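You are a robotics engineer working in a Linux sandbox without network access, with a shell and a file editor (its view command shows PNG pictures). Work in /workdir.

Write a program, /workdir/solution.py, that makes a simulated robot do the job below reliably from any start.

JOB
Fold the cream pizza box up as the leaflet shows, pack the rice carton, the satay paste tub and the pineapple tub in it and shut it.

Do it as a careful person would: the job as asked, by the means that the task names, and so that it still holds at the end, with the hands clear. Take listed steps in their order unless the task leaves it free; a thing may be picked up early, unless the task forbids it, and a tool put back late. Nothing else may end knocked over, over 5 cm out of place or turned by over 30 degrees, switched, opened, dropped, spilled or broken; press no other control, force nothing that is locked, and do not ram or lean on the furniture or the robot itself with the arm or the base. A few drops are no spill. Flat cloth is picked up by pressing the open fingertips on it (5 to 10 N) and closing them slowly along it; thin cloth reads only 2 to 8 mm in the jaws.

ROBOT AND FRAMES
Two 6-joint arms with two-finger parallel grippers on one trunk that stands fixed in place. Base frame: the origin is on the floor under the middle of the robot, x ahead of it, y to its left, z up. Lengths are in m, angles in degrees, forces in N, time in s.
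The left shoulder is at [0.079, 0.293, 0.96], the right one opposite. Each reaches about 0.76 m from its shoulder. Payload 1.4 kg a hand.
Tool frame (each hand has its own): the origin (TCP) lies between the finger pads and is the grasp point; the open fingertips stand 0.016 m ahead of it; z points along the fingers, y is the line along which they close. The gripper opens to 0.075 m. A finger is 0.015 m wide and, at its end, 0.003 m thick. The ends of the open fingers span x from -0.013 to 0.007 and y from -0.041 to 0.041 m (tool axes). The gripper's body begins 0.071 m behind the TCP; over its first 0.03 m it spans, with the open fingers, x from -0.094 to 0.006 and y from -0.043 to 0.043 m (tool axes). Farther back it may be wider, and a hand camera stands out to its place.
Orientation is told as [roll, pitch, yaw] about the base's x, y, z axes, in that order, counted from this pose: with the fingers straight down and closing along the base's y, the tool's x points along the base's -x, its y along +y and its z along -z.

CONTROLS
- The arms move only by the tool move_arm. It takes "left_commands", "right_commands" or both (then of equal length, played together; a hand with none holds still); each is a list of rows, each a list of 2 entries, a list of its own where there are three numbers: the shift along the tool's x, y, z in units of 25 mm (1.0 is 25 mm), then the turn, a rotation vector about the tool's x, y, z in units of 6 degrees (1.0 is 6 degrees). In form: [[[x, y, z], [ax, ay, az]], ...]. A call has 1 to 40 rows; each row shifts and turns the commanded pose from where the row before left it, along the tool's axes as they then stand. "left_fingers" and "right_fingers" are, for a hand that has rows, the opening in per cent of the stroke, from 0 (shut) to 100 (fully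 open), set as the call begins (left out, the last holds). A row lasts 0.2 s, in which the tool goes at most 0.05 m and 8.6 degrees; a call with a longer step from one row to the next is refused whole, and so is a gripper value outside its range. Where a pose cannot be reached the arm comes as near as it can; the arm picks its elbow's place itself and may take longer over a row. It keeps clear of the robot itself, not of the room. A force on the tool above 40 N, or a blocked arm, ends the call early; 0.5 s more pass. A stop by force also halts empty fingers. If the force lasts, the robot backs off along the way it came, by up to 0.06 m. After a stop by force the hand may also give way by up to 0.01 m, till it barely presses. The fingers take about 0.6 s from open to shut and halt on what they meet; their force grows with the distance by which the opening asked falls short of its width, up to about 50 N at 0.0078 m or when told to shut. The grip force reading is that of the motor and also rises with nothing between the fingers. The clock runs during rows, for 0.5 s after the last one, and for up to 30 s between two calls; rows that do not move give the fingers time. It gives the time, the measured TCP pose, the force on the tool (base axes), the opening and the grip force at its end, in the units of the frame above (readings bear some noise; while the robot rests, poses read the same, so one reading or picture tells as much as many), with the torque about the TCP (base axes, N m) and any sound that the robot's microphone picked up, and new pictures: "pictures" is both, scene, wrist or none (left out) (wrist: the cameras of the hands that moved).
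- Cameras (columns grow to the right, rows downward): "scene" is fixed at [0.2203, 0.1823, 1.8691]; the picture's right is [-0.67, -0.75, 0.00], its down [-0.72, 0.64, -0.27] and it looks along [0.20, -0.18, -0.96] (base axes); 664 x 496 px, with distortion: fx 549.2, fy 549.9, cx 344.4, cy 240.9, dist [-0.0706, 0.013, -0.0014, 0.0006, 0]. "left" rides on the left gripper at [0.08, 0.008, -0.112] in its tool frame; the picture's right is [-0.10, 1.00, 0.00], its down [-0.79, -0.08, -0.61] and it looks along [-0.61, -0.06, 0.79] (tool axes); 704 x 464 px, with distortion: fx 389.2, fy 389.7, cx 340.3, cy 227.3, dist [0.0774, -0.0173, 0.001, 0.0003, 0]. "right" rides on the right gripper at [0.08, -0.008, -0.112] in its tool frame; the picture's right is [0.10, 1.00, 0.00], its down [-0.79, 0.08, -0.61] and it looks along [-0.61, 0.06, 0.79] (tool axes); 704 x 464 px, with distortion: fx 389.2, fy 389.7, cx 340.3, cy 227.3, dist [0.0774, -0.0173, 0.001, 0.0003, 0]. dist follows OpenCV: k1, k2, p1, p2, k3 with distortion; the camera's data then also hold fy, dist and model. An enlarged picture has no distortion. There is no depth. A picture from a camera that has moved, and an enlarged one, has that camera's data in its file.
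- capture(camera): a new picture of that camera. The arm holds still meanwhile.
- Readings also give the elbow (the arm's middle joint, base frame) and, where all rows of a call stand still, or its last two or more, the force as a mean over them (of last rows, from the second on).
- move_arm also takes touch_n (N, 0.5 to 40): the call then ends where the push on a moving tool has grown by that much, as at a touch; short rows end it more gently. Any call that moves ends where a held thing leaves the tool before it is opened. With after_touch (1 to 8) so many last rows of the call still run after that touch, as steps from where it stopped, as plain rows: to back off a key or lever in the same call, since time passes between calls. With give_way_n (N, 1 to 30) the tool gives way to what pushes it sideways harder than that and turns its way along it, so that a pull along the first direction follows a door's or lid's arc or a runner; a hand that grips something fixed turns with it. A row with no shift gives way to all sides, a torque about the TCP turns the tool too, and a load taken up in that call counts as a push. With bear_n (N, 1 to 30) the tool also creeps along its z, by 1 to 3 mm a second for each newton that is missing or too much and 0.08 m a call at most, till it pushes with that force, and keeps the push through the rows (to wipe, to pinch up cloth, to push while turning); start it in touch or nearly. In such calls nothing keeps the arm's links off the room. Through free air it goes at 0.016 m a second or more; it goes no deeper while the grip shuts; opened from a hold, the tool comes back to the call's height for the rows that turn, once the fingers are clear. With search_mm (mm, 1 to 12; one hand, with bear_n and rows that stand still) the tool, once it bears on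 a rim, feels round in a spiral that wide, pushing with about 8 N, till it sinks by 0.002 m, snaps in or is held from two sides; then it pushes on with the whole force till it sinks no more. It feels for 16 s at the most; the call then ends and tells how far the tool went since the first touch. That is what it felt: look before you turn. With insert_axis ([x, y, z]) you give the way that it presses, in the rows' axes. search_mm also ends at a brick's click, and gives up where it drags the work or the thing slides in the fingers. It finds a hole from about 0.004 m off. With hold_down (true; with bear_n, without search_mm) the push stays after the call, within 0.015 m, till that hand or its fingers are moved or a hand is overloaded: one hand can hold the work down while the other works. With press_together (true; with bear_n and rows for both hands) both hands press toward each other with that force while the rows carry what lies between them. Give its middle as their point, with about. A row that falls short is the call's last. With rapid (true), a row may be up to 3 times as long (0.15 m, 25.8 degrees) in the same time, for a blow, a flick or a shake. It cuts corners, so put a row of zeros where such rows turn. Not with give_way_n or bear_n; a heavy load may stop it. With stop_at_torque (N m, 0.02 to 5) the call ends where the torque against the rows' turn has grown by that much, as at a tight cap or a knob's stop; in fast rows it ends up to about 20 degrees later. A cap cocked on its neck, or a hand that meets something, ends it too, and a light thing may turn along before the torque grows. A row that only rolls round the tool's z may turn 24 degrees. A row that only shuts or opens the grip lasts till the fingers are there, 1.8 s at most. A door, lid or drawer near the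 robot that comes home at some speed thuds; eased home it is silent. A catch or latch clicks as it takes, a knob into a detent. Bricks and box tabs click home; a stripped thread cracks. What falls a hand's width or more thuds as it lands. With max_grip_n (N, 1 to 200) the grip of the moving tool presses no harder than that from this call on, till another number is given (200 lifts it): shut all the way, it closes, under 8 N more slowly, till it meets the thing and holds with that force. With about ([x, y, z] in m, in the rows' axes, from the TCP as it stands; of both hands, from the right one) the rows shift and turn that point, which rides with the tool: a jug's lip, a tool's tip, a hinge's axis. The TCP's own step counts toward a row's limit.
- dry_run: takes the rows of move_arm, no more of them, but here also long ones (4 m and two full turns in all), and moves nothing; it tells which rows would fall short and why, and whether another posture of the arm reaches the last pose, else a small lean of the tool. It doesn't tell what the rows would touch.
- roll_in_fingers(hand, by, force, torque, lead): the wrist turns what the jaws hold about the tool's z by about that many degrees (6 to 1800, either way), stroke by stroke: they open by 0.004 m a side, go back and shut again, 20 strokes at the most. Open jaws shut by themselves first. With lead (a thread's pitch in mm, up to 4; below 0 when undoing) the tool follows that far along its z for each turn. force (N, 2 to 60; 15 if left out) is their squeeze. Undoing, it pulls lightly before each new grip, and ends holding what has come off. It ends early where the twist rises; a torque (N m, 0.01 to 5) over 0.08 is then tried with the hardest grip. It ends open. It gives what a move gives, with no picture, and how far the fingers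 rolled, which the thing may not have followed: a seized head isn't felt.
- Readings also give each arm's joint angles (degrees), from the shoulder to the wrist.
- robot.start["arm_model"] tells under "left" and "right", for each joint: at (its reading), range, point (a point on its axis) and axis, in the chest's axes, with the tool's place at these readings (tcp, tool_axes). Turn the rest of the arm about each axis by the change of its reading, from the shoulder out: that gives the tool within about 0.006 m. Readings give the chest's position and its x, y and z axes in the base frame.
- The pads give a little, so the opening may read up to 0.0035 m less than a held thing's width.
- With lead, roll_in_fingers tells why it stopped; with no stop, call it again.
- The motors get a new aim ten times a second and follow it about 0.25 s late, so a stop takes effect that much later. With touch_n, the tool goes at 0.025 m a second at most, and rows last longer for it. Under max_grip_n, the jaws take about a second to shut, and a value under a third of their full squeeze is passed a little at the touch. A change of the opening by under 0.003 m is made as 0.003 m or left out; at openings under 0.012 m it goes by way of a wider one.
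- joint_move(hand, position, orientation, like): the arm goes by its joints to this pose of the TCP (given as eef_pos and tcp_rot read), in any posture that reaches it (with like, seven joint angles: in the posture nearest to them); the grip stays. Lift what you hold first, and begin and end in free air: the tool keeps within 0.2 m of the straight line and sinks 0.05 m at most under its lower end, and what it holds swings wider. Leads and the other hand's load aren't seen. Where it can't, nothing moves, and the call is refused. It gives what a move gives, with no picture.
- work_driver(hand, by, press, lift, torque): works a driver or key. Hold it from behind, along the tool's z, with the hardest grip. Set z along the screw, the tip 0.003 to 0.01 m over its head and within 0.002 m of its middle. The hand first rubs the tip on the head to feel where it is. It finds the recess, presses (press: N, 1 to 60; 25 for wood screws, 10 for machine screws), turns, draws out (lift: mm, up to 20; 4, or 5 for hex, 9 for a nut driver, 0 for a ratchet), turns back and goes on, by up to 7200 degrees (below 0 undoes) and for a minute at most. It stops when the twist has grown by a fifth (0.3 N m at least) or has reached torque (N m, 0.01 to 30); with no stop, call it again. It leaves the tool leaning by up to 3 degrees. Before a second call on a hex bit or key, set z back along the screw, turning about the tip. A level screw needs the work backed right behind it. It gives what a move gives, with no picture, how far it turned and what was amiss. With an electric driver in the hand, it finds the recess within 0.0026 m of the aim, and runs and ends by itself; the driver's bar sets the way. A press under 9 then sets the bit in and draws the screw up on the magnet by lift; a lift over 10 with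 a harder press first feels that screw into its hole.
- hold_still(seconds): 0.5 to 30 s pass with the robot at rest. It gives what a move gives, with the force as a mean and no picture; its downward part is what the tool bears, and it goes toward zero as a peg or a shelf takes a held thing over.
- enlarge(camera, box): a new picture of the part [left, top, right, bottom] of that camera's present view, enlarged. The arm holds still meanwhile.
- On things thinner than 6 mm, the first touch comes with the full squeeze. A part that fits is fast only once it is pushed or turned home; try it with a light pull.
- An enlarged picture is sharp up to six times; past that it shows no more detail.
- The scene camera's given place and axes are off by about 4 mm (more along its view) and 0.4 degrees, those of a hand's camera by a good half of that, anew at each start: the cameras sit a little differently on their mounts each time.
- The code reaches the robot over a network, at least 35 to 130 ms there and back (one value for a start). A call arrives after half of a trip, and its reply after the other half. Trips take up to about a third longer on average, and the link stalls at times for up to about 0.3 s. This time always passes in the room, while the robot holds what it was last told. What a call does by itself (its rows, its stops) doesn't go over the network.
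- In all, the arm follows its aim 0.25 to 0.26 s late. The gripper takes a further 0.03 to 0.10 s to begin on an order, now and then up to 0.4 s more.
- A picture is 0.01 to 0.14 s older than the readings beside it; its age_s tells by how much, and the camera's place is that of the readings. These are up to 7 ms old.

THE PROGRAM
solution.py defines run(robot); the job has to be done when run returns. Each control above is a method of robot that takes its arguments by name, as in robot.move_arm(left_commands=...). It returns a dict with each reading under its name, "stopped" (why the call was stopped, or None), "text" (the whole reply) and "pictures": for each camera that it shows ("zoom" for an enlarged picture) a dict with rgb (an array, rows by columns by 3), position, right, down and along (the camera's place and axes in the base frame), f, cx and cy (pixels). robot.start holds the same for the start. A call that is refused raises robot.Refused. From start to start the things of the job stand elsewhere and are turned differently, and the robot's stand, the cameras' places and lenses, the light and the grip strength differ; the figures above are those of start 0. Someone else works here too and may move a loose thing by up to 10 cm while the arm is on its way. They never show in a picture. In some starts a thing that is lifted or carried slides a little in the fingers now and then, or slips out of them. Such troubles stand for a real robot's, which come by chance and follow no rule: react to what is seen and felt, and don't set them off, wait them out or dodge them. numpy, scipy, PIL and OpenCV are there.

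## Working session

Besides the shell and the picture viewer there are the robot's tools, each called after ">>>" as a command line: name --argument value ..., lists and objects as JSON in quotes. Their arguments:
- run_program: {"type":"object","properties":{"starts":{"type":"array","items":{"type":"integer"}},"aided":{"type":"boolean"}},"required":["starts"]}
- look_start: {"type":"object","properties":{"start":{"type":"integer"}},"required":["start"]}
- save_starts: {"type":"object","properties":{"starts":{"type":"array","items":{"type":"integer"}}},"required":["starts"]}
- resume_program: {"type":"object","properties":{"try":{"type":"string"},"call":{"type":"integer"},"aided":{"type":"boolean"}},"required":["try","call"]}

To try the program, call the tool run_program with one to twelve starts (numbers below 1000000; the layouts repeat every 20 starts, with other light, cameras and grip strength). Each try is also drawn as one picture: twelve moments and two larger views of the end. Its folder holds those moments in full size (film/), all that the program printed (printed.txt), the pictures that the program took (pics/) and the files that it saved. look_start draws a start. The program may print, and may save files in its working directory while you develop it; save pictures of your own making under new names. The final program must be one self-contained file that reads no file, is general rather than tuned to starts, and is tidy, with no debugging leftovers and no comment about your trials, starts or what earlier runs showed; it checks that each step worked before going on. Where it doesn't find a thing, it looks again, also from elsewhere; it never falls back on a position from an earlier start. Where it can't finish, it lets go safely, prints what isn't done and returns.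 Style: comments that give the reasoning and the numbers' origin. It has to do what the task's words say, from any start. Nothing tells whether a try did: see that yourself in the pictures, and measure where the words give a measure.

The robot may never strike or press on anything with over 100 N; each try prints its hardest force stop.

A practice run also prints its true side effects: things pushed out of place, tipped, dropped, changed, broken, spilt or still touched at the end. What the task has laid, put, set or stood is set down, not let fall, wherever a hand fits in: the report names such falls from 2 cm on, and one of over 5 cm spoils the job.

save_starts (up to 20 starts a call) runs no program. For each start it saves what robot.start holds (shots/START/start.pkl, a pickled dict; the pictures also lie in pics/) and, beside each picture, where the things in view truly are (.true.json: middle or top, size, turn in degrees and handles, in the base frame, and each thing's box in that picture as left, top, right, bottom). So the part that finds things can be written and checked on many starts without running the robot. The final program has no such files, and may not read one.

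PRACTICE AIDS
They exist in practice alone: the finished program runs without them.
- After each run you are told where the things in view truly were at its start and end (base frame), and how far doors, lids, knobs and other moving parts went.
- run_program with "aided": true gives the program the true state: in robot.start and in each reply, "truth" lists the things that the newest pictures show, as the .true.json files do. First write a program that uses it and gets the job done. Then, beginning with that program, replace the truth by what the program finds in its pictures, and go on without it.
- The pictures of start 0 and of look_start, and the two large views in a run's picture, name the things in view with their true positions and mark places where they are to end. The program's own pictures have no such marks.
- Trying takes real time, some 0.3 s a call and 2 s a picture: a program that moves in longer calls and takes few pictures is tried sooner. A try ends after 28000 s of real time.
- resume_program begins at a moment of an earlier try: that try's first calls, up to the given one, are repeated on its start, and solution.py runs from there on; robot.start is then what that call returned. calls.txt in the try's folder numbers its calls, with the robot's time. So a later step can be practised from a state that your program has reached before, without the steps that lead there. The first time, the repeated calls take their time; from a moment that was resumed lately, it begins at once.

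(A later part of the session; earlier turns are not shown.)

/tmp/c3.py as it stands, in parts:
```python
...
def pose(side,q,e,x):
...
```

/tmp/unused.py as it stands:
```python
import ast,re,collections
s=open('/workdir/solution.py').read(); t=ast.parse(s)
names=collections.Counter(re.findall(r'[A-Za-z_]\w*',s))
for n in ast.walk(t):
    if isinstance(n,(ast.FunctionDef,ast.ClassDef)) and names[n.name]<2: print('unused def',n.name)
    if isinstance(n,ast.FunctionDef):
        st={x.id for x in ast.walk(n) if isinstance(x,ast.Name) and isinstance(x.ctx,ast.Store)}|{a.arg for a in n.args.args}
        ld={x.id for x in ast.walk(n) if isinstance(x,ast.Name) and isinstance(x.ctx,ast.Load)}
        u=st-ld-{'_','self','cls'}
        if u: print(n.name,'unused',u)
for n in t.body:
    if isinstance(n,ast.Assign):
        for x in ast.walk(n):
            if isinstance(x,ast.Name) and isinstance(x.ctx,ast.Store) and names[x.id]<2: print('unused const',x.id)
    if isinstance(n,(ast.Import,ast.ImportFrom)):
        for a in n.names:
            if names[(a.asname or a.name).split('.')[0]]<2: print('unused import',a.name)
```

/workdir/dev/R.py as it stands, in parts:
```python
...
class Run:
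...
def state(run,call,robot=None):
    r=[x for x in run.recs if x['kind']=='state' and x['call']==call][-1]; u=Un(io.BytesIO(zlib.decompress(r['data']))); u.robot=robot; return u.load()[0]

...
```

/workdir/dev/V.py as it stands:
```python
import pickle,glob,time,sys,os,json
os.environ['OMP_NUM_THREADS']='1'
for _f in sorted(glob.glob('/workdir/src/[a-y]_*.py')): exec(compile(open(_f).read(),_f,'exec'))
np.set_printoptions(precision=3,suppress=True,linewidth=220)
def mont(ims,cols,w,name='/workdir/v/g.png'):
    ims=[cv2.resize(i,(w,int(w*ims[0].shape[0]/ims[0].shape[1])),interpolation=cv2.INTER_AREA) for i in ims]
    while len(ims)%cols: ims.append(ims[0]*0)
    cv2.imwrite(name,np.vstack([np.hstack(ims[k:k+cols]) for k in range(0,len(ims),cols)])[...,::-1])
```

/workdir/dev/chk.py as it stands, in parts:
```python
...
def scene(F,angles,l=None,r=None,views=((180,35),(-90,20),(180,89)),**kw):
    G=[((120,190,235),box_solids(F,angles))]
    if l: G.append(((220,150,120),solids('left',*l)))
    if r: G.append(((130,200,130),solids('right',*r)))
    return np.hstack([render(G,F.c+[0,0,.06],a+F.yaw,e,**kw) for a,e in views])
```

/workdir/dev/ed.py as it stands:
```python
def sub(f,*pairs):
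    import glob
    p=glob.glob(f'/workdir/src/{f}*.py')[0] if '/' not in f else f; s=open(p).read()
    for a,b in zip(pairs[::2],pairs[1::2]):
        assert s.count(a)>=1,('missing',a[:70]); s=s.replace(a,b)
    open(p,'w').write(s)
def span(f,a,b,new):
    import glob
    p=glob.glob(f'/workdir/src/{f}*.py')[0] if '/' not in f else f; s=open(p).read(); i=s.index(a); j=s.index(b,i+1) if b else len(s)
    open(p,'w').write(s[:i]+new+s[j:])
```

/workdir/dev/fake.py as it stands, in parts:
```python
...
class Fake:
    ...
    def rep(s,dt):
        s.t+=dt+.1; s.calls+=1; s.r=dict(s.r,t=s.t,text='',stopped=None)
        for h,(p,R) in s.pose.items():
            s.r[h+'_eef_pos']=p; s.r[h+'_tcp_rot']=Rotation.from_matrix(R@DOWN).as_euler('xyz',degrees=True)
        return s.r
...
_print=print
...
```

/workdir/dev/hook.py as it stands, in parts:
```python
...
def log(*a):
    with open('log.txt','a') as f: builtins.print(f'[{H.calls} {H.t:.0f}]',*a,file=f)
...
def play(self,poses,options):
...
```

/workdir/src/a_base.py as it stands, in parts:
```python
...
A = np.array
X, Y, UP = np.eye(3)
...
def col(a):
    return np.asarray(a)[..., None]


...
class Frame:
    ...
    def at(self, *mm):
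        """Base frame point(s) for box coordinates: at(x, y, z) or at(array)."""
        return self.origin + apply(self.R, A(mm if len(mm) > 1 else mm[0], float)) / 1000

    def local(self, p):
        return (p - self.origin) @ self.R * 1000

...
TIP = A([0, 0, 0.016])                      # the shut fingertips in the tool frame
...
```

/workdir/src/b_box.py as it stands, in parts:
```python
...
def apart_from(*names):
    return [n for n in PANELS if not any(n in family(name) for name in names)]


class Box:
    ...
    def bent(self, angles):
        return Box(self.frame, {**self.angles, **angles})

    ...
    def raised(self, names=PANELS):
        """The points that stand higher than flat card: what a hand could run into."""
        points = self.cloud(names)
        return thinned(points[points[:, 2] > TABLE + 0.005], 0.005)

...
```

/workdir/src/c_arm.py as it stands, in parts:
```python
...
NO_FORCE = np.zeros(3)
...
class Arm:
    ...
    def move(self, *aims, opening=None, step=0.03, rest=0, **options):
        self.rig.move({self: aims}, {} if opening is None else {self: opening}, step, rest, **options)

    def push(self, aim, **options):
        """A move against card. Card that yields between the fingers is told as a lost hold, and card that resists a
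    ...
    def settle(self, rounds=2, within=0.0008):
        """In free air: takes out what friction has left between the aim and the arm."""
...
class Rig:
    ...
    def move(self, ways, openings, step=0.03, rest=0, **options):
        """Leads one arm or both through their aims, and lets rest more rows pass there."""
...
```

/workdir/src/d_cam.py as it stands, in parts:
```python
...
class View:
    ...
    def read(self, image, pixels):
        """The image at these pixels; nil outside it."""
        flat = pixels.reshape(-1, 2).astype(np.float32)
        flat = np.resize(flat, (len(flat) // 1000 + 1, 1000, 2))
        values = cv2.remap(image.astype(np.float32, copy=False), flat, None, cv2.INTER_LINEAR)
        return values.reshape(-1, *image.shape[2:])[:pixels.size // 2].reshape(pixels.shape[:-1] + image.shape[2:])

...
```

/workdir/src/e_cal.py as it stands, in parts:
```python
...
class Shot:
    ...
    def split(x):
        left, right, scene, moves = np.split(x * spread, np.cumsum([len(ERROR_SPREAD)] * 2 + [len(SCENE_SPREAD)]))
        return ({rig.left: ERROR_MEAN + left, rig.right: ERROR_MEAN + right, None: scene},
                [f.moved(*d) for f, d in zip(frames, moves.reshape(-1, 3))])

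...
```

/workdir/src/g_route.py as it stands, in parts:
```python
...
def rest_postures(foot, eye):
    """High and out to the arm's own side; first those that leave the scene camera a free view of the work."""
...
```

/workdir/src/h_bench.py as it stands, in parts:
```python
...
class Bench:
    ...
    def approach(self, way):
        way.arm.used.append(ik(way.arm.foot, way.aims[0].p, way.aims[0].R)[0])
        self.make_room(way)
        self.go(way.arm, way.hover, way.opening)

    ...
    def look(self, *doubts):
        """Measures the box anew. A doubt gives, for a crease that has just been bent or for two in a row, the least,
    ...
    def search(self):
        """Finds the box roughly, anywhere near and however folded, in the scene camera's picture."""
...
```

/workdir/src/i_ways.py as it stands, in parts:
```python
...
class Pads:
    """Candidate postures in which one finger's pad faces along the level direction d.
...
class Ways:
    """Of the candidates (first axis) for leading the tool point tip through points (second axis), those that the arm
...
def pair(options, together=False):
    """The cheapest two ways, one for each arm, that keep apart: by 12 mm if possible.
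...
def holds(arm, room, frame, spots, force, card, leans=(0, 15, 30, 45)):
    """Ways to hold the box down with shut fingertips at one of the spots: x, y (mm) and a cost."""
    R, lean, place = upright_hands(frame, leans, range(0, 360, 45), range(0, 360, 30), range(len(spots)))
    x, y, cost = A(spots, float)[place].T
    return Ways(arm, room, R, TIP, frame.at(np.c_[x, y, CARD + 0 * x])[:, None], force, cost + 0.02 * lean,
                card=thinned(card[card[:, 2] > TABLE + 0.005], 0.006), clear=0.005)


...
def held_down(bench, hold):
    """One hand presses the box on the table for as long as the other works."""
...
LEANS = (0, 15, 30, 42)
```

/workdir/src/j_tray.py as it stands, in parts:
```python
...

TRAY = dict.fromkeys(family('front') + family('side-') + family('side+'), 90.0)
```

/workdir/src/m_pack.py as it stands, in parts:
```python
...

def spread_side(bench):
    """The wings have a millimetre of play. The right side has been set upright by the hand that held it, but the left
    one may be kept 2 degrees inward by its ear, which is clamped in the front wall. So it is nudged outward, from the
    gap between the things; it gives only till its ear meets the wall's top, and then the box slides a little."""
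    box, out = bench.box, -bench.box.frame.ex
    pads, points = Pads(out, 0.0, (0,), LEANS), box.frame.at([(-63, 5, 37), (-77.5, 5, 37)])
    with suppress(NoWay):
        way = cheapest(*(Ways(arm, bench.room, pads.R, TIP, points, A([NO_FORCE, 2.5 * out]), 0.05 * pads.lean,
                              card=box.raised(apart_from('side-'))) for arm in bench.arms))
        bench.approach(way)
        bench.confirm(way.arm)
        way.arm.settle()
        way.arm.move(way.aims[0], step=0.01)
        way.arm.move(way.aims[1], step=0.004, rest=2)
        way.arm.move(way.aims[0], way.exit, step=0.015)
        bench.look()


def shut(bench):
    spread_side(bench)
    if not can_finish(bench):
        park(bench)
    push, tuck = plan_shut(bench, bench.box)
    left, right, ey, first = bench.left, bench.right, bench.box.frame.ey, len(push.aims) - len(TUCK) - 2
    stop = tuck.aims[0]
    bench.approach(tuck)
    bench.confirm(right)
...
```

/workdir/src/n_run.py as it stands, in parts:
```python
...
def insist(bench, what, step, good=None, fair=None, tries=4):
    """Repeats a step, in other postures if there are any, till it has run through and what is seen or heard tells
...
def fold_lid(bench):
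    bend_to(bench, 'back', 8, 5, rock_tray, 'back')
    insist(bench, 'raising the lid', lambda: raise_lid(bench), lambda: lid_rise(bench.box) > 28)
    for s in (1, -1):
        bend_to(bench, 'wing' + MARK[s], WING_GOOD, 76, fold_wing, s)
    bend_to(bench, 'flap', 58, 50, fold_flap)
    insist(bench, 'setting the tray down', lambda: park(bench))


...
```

```bash
cd /workdir; cat > /tmp/e2.py <<'EOF'
exec(open('/workdir/dev/ed.py').read())
span('m_', 'def spread_side(bench):', 'def shut(bench):', '')
sub('m_', '''    spread_side(bench)
''', '')
sub('j_', '''TRAY = dict.fromkeys(''', '''def plan_square(bench, box):
    frame, out = box.frame, -box.frame.ex
    pads = Pads(out, 0.0, (0,), LEANS, (-10, 15, 40))
    points = frame.at([(-62, 0, 36), (-76, 0, 36)]) + (col(pads.place) * frame.ey)[:, None] / 1000
    spots = [(x, y, 0.02 * abs(y - 15)) for x in (0, 25, 50) for y in (-10, 15, 40)]
    return pair((Ways(arm, bench.room, pads.R, TIP, points, A([NO_FORCE, 5 * out]),
                      0.03 * pads.lean + 0.02 * abs(pads.place - 15), card=box.raised(apart_from('side-'))),
                 holds(arm.other, bench.room, frame, spots, -2 * out - 18 * UP, box.raised())) for arm in bench.arms)


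def square_side(bench):
    """The left side, which is bent last and farthest, does not spring outward as the right one does: its clamped ear
    may keep it 2 degrees inward, and the lid's wings have only a millimetre of play. So it is pushed outward, if the
    hands find room for that; it gives only till the ear meets the front wall's top."""
    try:
        way, hold = plan_square(bench, bench.box)
    except NoWay:
        return
    with held_down(bench, hold):
        bench.approach(way)
        way.arm.settle()
        way.arm.move(way.aims[0], step=0.01)
        way.arm.push(way.aims[1], step=0.004, rest=5)
        way.arm.move(way.aims[0], way.exit, step=0.015)
    bench.look()


TRAY = dict.fromkeys(''')
sub('n_', '''    insist(bench, 'raising the lid',''', '''    insist(bench, 'squaring the left side', lambda: square_side(bench), fair=lambda: True, tries=2)
    insist(bench, 'raising the lid',''')
EOF
python3 /tmp/e2.py; dev/mk plain=1; cat dev/fake.py | head -70; cat dev/fake2.py | head -30; ls runs | grep -E "^10[1-4]" | tr '\n' ' '
```

```text
2969 lines
# offline harness: perfect kinematics, looks return the expected angles
exec(open('/workdir/dev/V.py').read()); exec(open('/workdir/dev/lay.py').read())
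import inspect,traceback
class Fake:
    class Refused(Exception): pass
    def __init__(s,n):
        s.start=pickle.load(open(f'/workdir/shots/{n}/start.pkl','rb')); s.r=dict(s.start); s.t=0; s.calls=0; s.pics=0; s.worst=1; s.notes=[]
        s.pose={h:(A(s.r[h+'_eef_pos']),Rotation.from_euler('xyz',s.r[h+'_tcp_rot'],degrees=True).as_matrix()@DOWN) for h in SIDE}
    def rep(s,dt):
        s.t+=dt+.1; s.calls+=1; s.r=dict(s.r,t=s.t,text='',stopped=None)
        for h,(p,R) in s.pose.items():
            s.r[h+'_eef_pos']=p; s.r[h+'_tcp_rot']=Rotation.from_matrix(R@DOWN).as_euler('xyz',degrees=True)
        return s.r
    def move_arm(s,**k):
        n=0; P={}
        for h in SIDE:
            rows=k.get(h+'_commands'); P[h]=[s.pose[h]]
            if rows:
                n=len(rows); assert 0<n<=40
                for a,b in rows:
                    assert norm(A(a))*.025<=.05 and norm(A(b))*6<=8.6,(a,b)
                    p,R=s.pose[h]; s.pose[h]=(p+R@A(a)*.025,R@turn(A(b)*6)); P[h].append(s.pose[h])
                if h+'_fingers' in k: s.r[h+'_finger_gap']=k[h+'_fingers']*STROKE/100
        C={}
        for h in SIDE:
            q,m=ik(Foot(SIDE[h]),A([p for p,R in P[h]]),A([R for p,R in P[h]])); C[h]=Posture(Foot(SIDE[h]),q).capsules(s.r[h+'_finger_gap'])
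            if m.min()<-1.8: s.notes.append(f'{where()} {h} margin {m.min():.1f}')
            if body_gap(C[h]).min()<-.002: s.notes.append(f'{where()} {h} trunk {body_gap(C[h]).min():.3f}')
        g=arms_gap(C['left'],C['right']).min()
        if g<0: s.notes.append(f'{where()} arms {g:.3f}')
        return s.rep(.2*n+.5)
    def joint_move(s,hand,position,orientation,like): return s.rep(1)
    def hold_still(s,seconds): return s.rep(seconds)
def where(): return '/'.join(f.function for f in inspect.stack()[::-1] if '/src/' in f.filename and f.function not in ('<lambda>','insist','bend_to','_play','move'))
class Dummy: pass
def take(self,arm=None,of=None):
    v=Dummy(); self.rig.robot.pics+=1; self.rig.robot.t+=.1
    v.camera=carried(self.mounts[arm],(np.zeros(3),np.eye(3)),arm.read_pose()) if arm else self.scene
    return v
Bench.take=take
def calibrate(self,count,rough):
    rim=np.vstack([self.box.at(name, flat[~crease]) for name, (flat, _, crease) in EDGES.items()])
    for arm in self.arms:
        self.rest(arm.other); self.tour(arm,rim,count)
Bench.calibrate=calibrate
def find_blank(self): self.box=Box(Frame(*BLANK[self.n]))
Bench.find_blank=find_blank
def set_room(room,n):
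    e,a,b=LAY[n]; a,b=A(a),A(b); d=a-b; T=truth0(n)
    room.edge=Frame(e,0,0); room.leaflet=Frame(*(a+b)/2,np.degrees(np.arctan2(-d[0],d[1]))); room.board=Frame(*BOARD[n])
    for it,y in zip(room.items,(1,-1,0)):
        t=T.get(it.name)
        if t: it.frame=Frame(*t['centre'][:2],t['yaw'])
        else: it.frame=None
    known=[(it,y) for it,y in zip(room.items,(1,-1,0)) if it.frame and y]
    sg=np.sign(room.board.local(known[0][0].frame.origin)[1])*known[0][1] if known else 1
    for it,y in zip(room.items,(1,-1,0)):
        if not it.frame: it.frame=Frame(*room.board.at(0,86*y*sg,0)[:2],BOARD[n][2])
def find_room(self,views): set_room(self.room,self.n)
Bench.find_room=find_room
Bench.spot=lambda self,item,*a: True
agreement=lambda *a: 1
def track(self,views,box,doubts):
    for s in '+-':
        if any('wing'+s in d for d in doubts):
            fr=[f for f in inspect.stack() if f.function=='fold_wing'][0].frame.f_locals; box=box.bent({'back':30,'wing'+s:88 if abs(fr['way'].aims[-1].R[:,2]@box.placed('lid')[0][:,0])>.3 else 57}); LOG.append(f'   wing{s} -> {box["wing"+s]} cost {fr["way"].cost:.1f} grip {self.grip}')
    return box
Bench.track=track
Bench.search=lambda self: None
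Bench.confirm=lambda self,*a,**k: None
# fake harness from the measured room and arm errors of a real run: fake2.py RUN [RUN...]
import sys
ARGS=sys.argv[1:]; sys.argv=sys.argv[:1]
src=open('/workdir/dev/R.py').read().split('\n',2)[2]
exec(open('/workdir/dev/fake.py').read()); exec(src)
for name in ARGS:
    r=Run(name); n=int(name.split('start')[1])%20; f=Fake(n); LOG=[]
    calls=[x['call'] for x in r.recs if x['kind']=='state']; c=sorted(set(calls))[1]
    b=state(r,c,f); b.n=n; b.rests={arm: rest_postures(arm.told, b.scene.position) for arm in b.arms}
    for arm in b.arms: f.pose[arm.name]=arm.command
    b.rig.reply=f.rep(0); res='ok'; t=time.process_time()
    try:
        for st in STAGES[1:]: st(b); LOG.append(f'{st.__name__} t={f.t:.0f}')
    except Exception as e:
        res=f'FAIL {st.__name__} {e!r}'
        if not isinstance(e,(Setback,GiveUp)): LOG.append(traceback.format_exc()[-500:])
    _print('==',name,res,f'cpu {time.process_time()-t:.0f}'); _print(';'.join(x.strip() for x in LOG+['   # '+x for x in f.notes[:4]]),flush=True)
101_start11 101_start13 101_start15 101_start16 101_start17 101_start18 101_start19 101_start9 102_start0 102_start10 102_start3 102_start4 102_start6 102_start7 102_start8 102_start9 103_start21 103_start22 103_start23 103_start25 103_start26 103_start27 103_start32 103_start34 104_start41 104_start43 104_start44 104_start46 104_start49 104_start54 104_start56 104_start59 
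```

```bash
cd /workdir; cat > /tmp/sq.py <<'EOF'
import sys
ARGS=sys.argv[1:]; sys.argv=sys.argv[:1]
src=open('/workdir/dev/R.py').read().split('\n',2)[2]
exec(open('/workdir/dev/fake.py').read()); exec(src)
import re
for name in ARGS:
    m=re.search(r'\[(\d+) \d+\] STAGE fold_lid',open(f'/workdir/runs/{name}/log.txt').read())
    if not m: continue
    r=Run(name); n=int(name.split('start')[1])%20; f=Fake(n); LOG=[]
    b=state(r,int(m.group(1)),f); b.n=n; b.rests={arm: rest_postures(arm.told, b.scene.position) for arm in b.arms}
    b.__dict__.setdefault('guesses',[]); [a.__dict__.setdefault(k,[]) for a in b.arms for k in ('used','shunned')]
    for arm in b.arms: f.pose[arm.name]=arm.command
    b.rig.reply=f.rep(0); b.box=b.box.bent({'back':21}); t=time.process_time()
    try:
        w,h=plan_square(b,b.box); t1=time.process_time()-t; F=b.box.frame
        square_side(b)
        _print(name,w.arm.name,f'cost {w.cost:.1f} cpu {t1:.1f} t {f.t:.0f}',F.local(w.aims[1].point).round(),(w.aims[1].R[:,2]@F.R).round(1),F.local(h.aims[0].point).round(),(h.aims[0].R[:,2]@F.R).round(1),f.notes[:2],flush=True)
    except Exception as e: _print(name,repr(e),flush=True)
EOF
(timeout 250 python3 /tmp/sq.py 101_start11 101_start13 101_start15 101_start16 101_start17 101_start18 101_start19 102_start0 102_start10 102_start4 > /tmp/a.txt 2>&1 &  timeout 250 python3 /tmp/sq.py 102_start7 102_start8 102_start9 103_start21 103_start22 103_start25 103_start32 103_start34 104_start43 104_start46 > /tmp/b.txt 2>&1; wait); cat /tmp/a.txt /tmp/b.txt | cut -c1-200
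```

```text
101_start11 right cost 4.7 cpu 0.9 t 35 [-76.  15.  36.] [ 0.   0.7 -0.7] [-0. 40.  3.] [-0.  -0.2 -1. ] ['square_side/look/views_of/glance/visit/go arms -0.002']
101_start13 right cost 4.2 cpu 0.6 t 41 [-76.  15.  36.] [ 0.   0.7 -0.7] [-0. 15.  3.] [-0.3  0.  -1. ] []
101_start15 right cost 4.3 cpu 0.7 t 36 [-76.  15.  36.] [-0.   0.7 -0.7] [ 0. 15.  3.] [-0.3  0.  -1. ] ['square_side/look/views_of/glance/visit/go arms -0.004']
101_start16 right cost 4.0 cpu 0.7 t 39 [-76.  15.  36.] [-0.   0.7 -0.7] [-0. 15.  3.] [-0.3  0.  -1. ] ['square_side/look/views_of/glance/visit/go arms -0.001']
101_start17 right cost 4.3 cpu 0.5 t 36 [-76.  15.  36.] [ 0.   0.5 -0.9] [-0. 40.  3.] [-0.2 -0.2 -1. ] []
101_start18 right cost 4.6 cpu 0.8 t 30 [-76.  15.  36.] [-0.   0.7 -0.7] [25. 40.  3.] [-0.  -0.3 -1. ] []
101_start19 right cost 4.2 cpu 0.7 t 32 [-76.  15.  36.] [ 0.   0.7 -0.7] [-0. 15.  3.] [-0.3 -0.  -1. ] ['square_side/look/views_of/glance/visit/go arms -0.005']
102_start0 right cost 4.4 cpu 0.8 t 33 [-76.  15.  36.] [-0.   0.5 -0.9] [-0. 40.  3.] [-0.2 -0.2 -1. ] []
102_start10 right cost 4.4 cpu 0.8 t 37 [-76.  15.  36.] [-0.   0.7 -0.7] [25. 40.  3.] [-0.  -0.3 -1. ] []
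102_start4 right cost 4.1 cpu 0.6 t 31 [-76.  15.  36.] [ 0.   0.5 -0.9] [ 0. 40.  3.] [-0.3  0.  -1. ] []
102_start7 right cost 3.8 cpu 0.8 t 34 [-76.  15.  36.] [-0.   0.7 -0.7] [25. 15.  3.] [-0.2  0.2 -1. ] []
102_start8 right cost 4.2 cpu 0.7 t 30 [-76.  15.  36.] [-0.   0.5 -0.9] [-0. 40.  3.] [-0.3  0.  -1. ] []
102_start9 right cost 4.0 cpu 0.6 t 42 [-76.  15.  36.] [-0.   0.7 -0.7] [-0. 15.  3.] [-0.3  0.  -1. ] ['square_side/look/views_of/glance/visit/go arms -0.004']
103_start21 right cost 3.9 cpu 0.6 t 38 [-76.  15.  36.] [-0.   0.7 -0.7] [-0. 15.  3.] [-0.3  0.  -1. ] ['square_side/look/views_of/glance/visit/go arms -0.000']
103_start22 right cost 4.3 cpu 1.0 t 34 [-76.  15.  36.] [-0.   0.7 -0.7] [25. 40.  3.] [-0.  -0.2 -1. ] []
103_start25 right cost 4.7 cpu 0.9 t 29 [-76.  15.  36.] [ 0.   0.7 -0.7] [ 0. 40.  3.] [-0.  -0.3 -1. ] ['square_side/look/views_of/glance/visit/go arms -0.004']
103_start32 right cost 4.0 cpu 0.7 t 35 [-76.  15.  36.] [-0.   0.7 -0.7] [ 0. 15.  3.] [-0.3  0.  -1. ] []
103_start34 right cost 4.5 cpu 1.1 t 36 [-76.  15.  36.] [ 0.   0.7 -0.7] [ 0. 40.  3.] [-0.  -0.2 -1. ] ['square_side/look/views_of/glance/visit/go arms -0.005']
104_start43 right cost 4.2 cpu 0.6 t 34 [-76.  15.  36.] [ 0.   0.5 -0.9] [ 0. 40.  3.] [-0.3  0.  -1. ] ['square_side/look/views_of/glance/visit/go arms -0.004']
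104_start46 right cost 4.0 cpu 0.7 t 39 [-76.  15.  36.] [ 0.   0.5 -0.9] [-0. 40.  3.] [-0.3  0.  -1. ] []
```

```bash
cd /workdir; cat > /tmp/e3.py <<'EOF'
exec(open('/workdir/dev/ed.py').read())
sub('j_', '''                      0.03 * pads.lean + 0.02 * abs(pads.place - 15), card=box.raised(apart_from('side-'))),
''', '''                      0.03 * pads.lean + 0.02 * abs(pads.place - 15), leave=(0, -0.09 * pads.R[..., 2]),
                      card=box.raised(apart_from('side-'))),
''')
EOF
python3 /tmp/e3.py; (timeout 250 python3 /tmp/sq.py 101_start11 101_start13 101_start15 101_start16 101_start17 101_start18 101_start19 102_start0 102_start10 102_start4 > /tmp/a.txt 2>&1 &  timeout 250 python3 /tmp/sq.py 102_start7 102_start8 102_start9 103_start21 103_start22 103_start25 103_start32 103_start34 104_start43 104_start46 > /tmp/b.txt 2>&1; wait); cat /tmp/a.txt /tmp/b.txt | cut -c1-200; sed -n '/def standoff/,/def /p' src/g_route.py
```

```text
101_start11 right cost 4.7 cpu 0.8 t 35 [-76.  15.  36.] [ 0.   0.7 -0.7] [-0. 40.  3.] [-0.  -0.2 -1. ] []
101_start13 right cost 4.2 cpu 0.6 t 41 [-76.  15.  36.] [ 0.   0.7 -0.7] [-0. 15.  3.] [-0.3  0.  -1. ] []
101_start15 right cost 4.3 cpu 0.7 t 36 [-76.  15.  36.] [-0.   0.7 -0.7] [ 0. 15.  3.] [-0.3  0.  -1. ] []
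101_start16 right cost 4.0 cpu 0.7 t 38 [-76.  15.  36.] [-0.   0.7 -0.7] [-0. 15.  3.] [-0.3  0.  -1. ] []
101_start17 right cost 4.3 cpu 0.6 t 35 [-76.  15.  36.] [ 0.   0.5 -0.9] [-0. 40.  3.] [-0.2 -0.2 -1. ] []
101_start18 right cost 4.6 cpu 0.9 t 30 [-76.  15.  36.] [-0.   0.7 -0.7] [25. 40.  3.] [-0.  -0.3 -1. ] []
101_start19 right cost 4.2 cpu 0.7 t 32 [-76.  15.  36.] [ 0.   0.7 -0.7] [-0. 15.  3.] [-0.3 -0.  -1. ] []
102_start0 right cost 4.4 cpu 0.8 t 32 [-76.  15.  36.] [-0.   0.5 -0.9] [-0. 40.  3.] [-0.2 -0.2 -1. ] []
102_start10 right cost 4.4 cpu 0.8 t 37 [-76.  15.  36.] [-0.   0.7 -0.7] [25. 40.  3.] [-0.  -0.3 -1. ] []
102_start4 right cost 4.1 cpu 0.6 t 30 [-76.  15.  36.] [ 0.   0.5 -0.9] [ 0. 40.  3.] [-0.3  0.  -1. ] []
102_start7 right cost 3.8 cpu 0.7 t 34 [-76.  15.  36.] [-0.   0.7 -0.7] [25. 15.  3.] [-0.2  0.2 -1. ] []
102_start8 right cost 4.2 cpu 0.7 t 30 [-76.  15.  36.] [-0.   0.5 -0.9] [-0. 40.  3.] [-0.3  0.  -1. ] []
102_start9 right cost 4.0 cpu 0.6 t 41 [-76.  15.  36.] [-0.   0.7 -0.7] [-0. 15.  3.] [-0.3  0.  -1. ] []
103_start21 right cost 3.9 cpu 0.5 t 37 [-76.  15.  36.] [-0.   0.7 -0.7] [-0. 15.  3.] [-0.3  0.  -1. ] ['square_side/look/views_of/glance/visit/go arms -0.002']
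103_start22 right cost 4.3 cpu 1.0 t 33 [-76.  15.  36.] [-0.   0.7 -0.7] [25. 40.  3.] [-0.  -0.2 -1. ] []
103_start25 right cost 4.7 cpu 0.9 t 29 [-76.  15.  36.] [ 0.   0.7 -0.7] [ 0. 40.  3.] [-0.  -0.3 -1. ] []
103_start32 right cost 4.0 cpu 0.6 t 35 [-76.  15.  36.] [-0.   0.7 -0.7] [ 0. 15.  3.] [-0.3  0.  -1. ] []
103_start34 right cost 4.5 cpu 1.0 t 35 [-76.  15.  36.] [ 0.   0.7 -0.7] [ 0. 40.  3.] [-0.  -0.2 -1. ] []
104_start43 right cost 4.2 cpu 0.6 t 33 [-76.  15.  36.] [ 0.   0.5 -0.9] [ 0. 40.  3.] [-0.3  0.  -1. ] []
104_start46 right cost 4.0 cpu 0.6 t 39 [-76.  15.  36.] [ 0.   0.5 -0.9] [-0. 40.  3.] [-0.3  0.  -1. ] []
    def standoff(self, aim, opening):
        """For a hand close to the card: a pose above or behind it where its fingers may change from this opening to
        the way's and where the way may begin or end. None if it is clear as it is."""
        z = aim.R[:, 2]
        distances = np.arange(0, 0.09, 0.01)
        p = aim.p + A([UP, -z, unit(UP - z)])[:, None] * col(distances)
        card = self.card.data[norm(self.card.data - aim.p) < 0.25]
        gaps = A([hand_gap(p, aim.R, gap, card) for gap in np.linspace(opening, self.opening, 3)])
        q, margin = ik(self.arm.foot, p, aim.R + 0 * col(p))
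        others = self.measure(q.reshape(-1, 6))[0][:, 1:].min(1).reshape(margin.shape)
        free = np.all([v >= min(v[0, 0], most) - 0.002 for v, most in ((gaps[0], 0.008), (others, 0.015))], 0)
        worth = np.minimum(gaps.min(0), ROOMY) - 0.1 * distances - ~np.logical_and.accumulate(free & (margin > 1), 1)
        best = np.unravel_index(worth.argmax(), worth.shape)
        return Aim(p[best], aim.R) if best[1] else None

    def route(self, start, goal, rng):
```

```bash
cd /workdir; (timeout 280 python3 dev/fake.py 6 > /tmp/a.txt 2>&1 & timeout 280 python3 dev/fake.py 1 > /tmp/b.txt 2>&1; wait); cut -c1-420 /tmp/a.txt /tmp/b.txt | tail -12; dev/mk plain=1; python3 /tmp/unused.py; awk 'length>120' solution.py | head -3; cp -r src bak/src_106; cp solution.py bak/solution_106.py
```

```text
== 6 ok sim 1131 cpu 72 calls 611 pics 117
get_bearings t=44 cpu=1;slide [330, 243, 28, 0];slide [350, 243, -4, 0];lay_out t=126 cpu=3;slide [330, 243, -11, 0];slide [370, 243, 3, 0];slide [350, 155, 3, 0];fold_tray t=704 cpu=33;carry [370, 143, 18, 0];carry [380, 143, 65, 15];wing+ -> 88 cost 3.7 grip (30, -45);carry [380, 168, 65, 20];wing- -> 57 cost 2.7 grip (30, -45);wing- -> 88 cost 4.6 grip (30, -45);carry [370, 143, 18, 0];fold_lid t=1007 cpu=30;fill 
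== 1 ok sim 1084 cpu 48 calls 552 pics 105
get_bearings t=45 cpu=1;slide [390, 193, 35, 0];slide [390, 193, -4, 0];lay_out t=139 cpu=3;fold_tray t=670 cpu=18;carry [400, 105, 9, 0];carry [400, 55, 55, 10];wing+ -> 88 cost 1.1 grip (25, 0);carry [430, 68, 35, 20];wing- -> 88 cost 2.3 grip (25, 0);carry [390, 92, -9, 0];carry [390, 105, 0, 0];fold_lid t=953 cpu=20;fill t=1023 cpu=3;close t=1084 cpu=2
2970 lines
```

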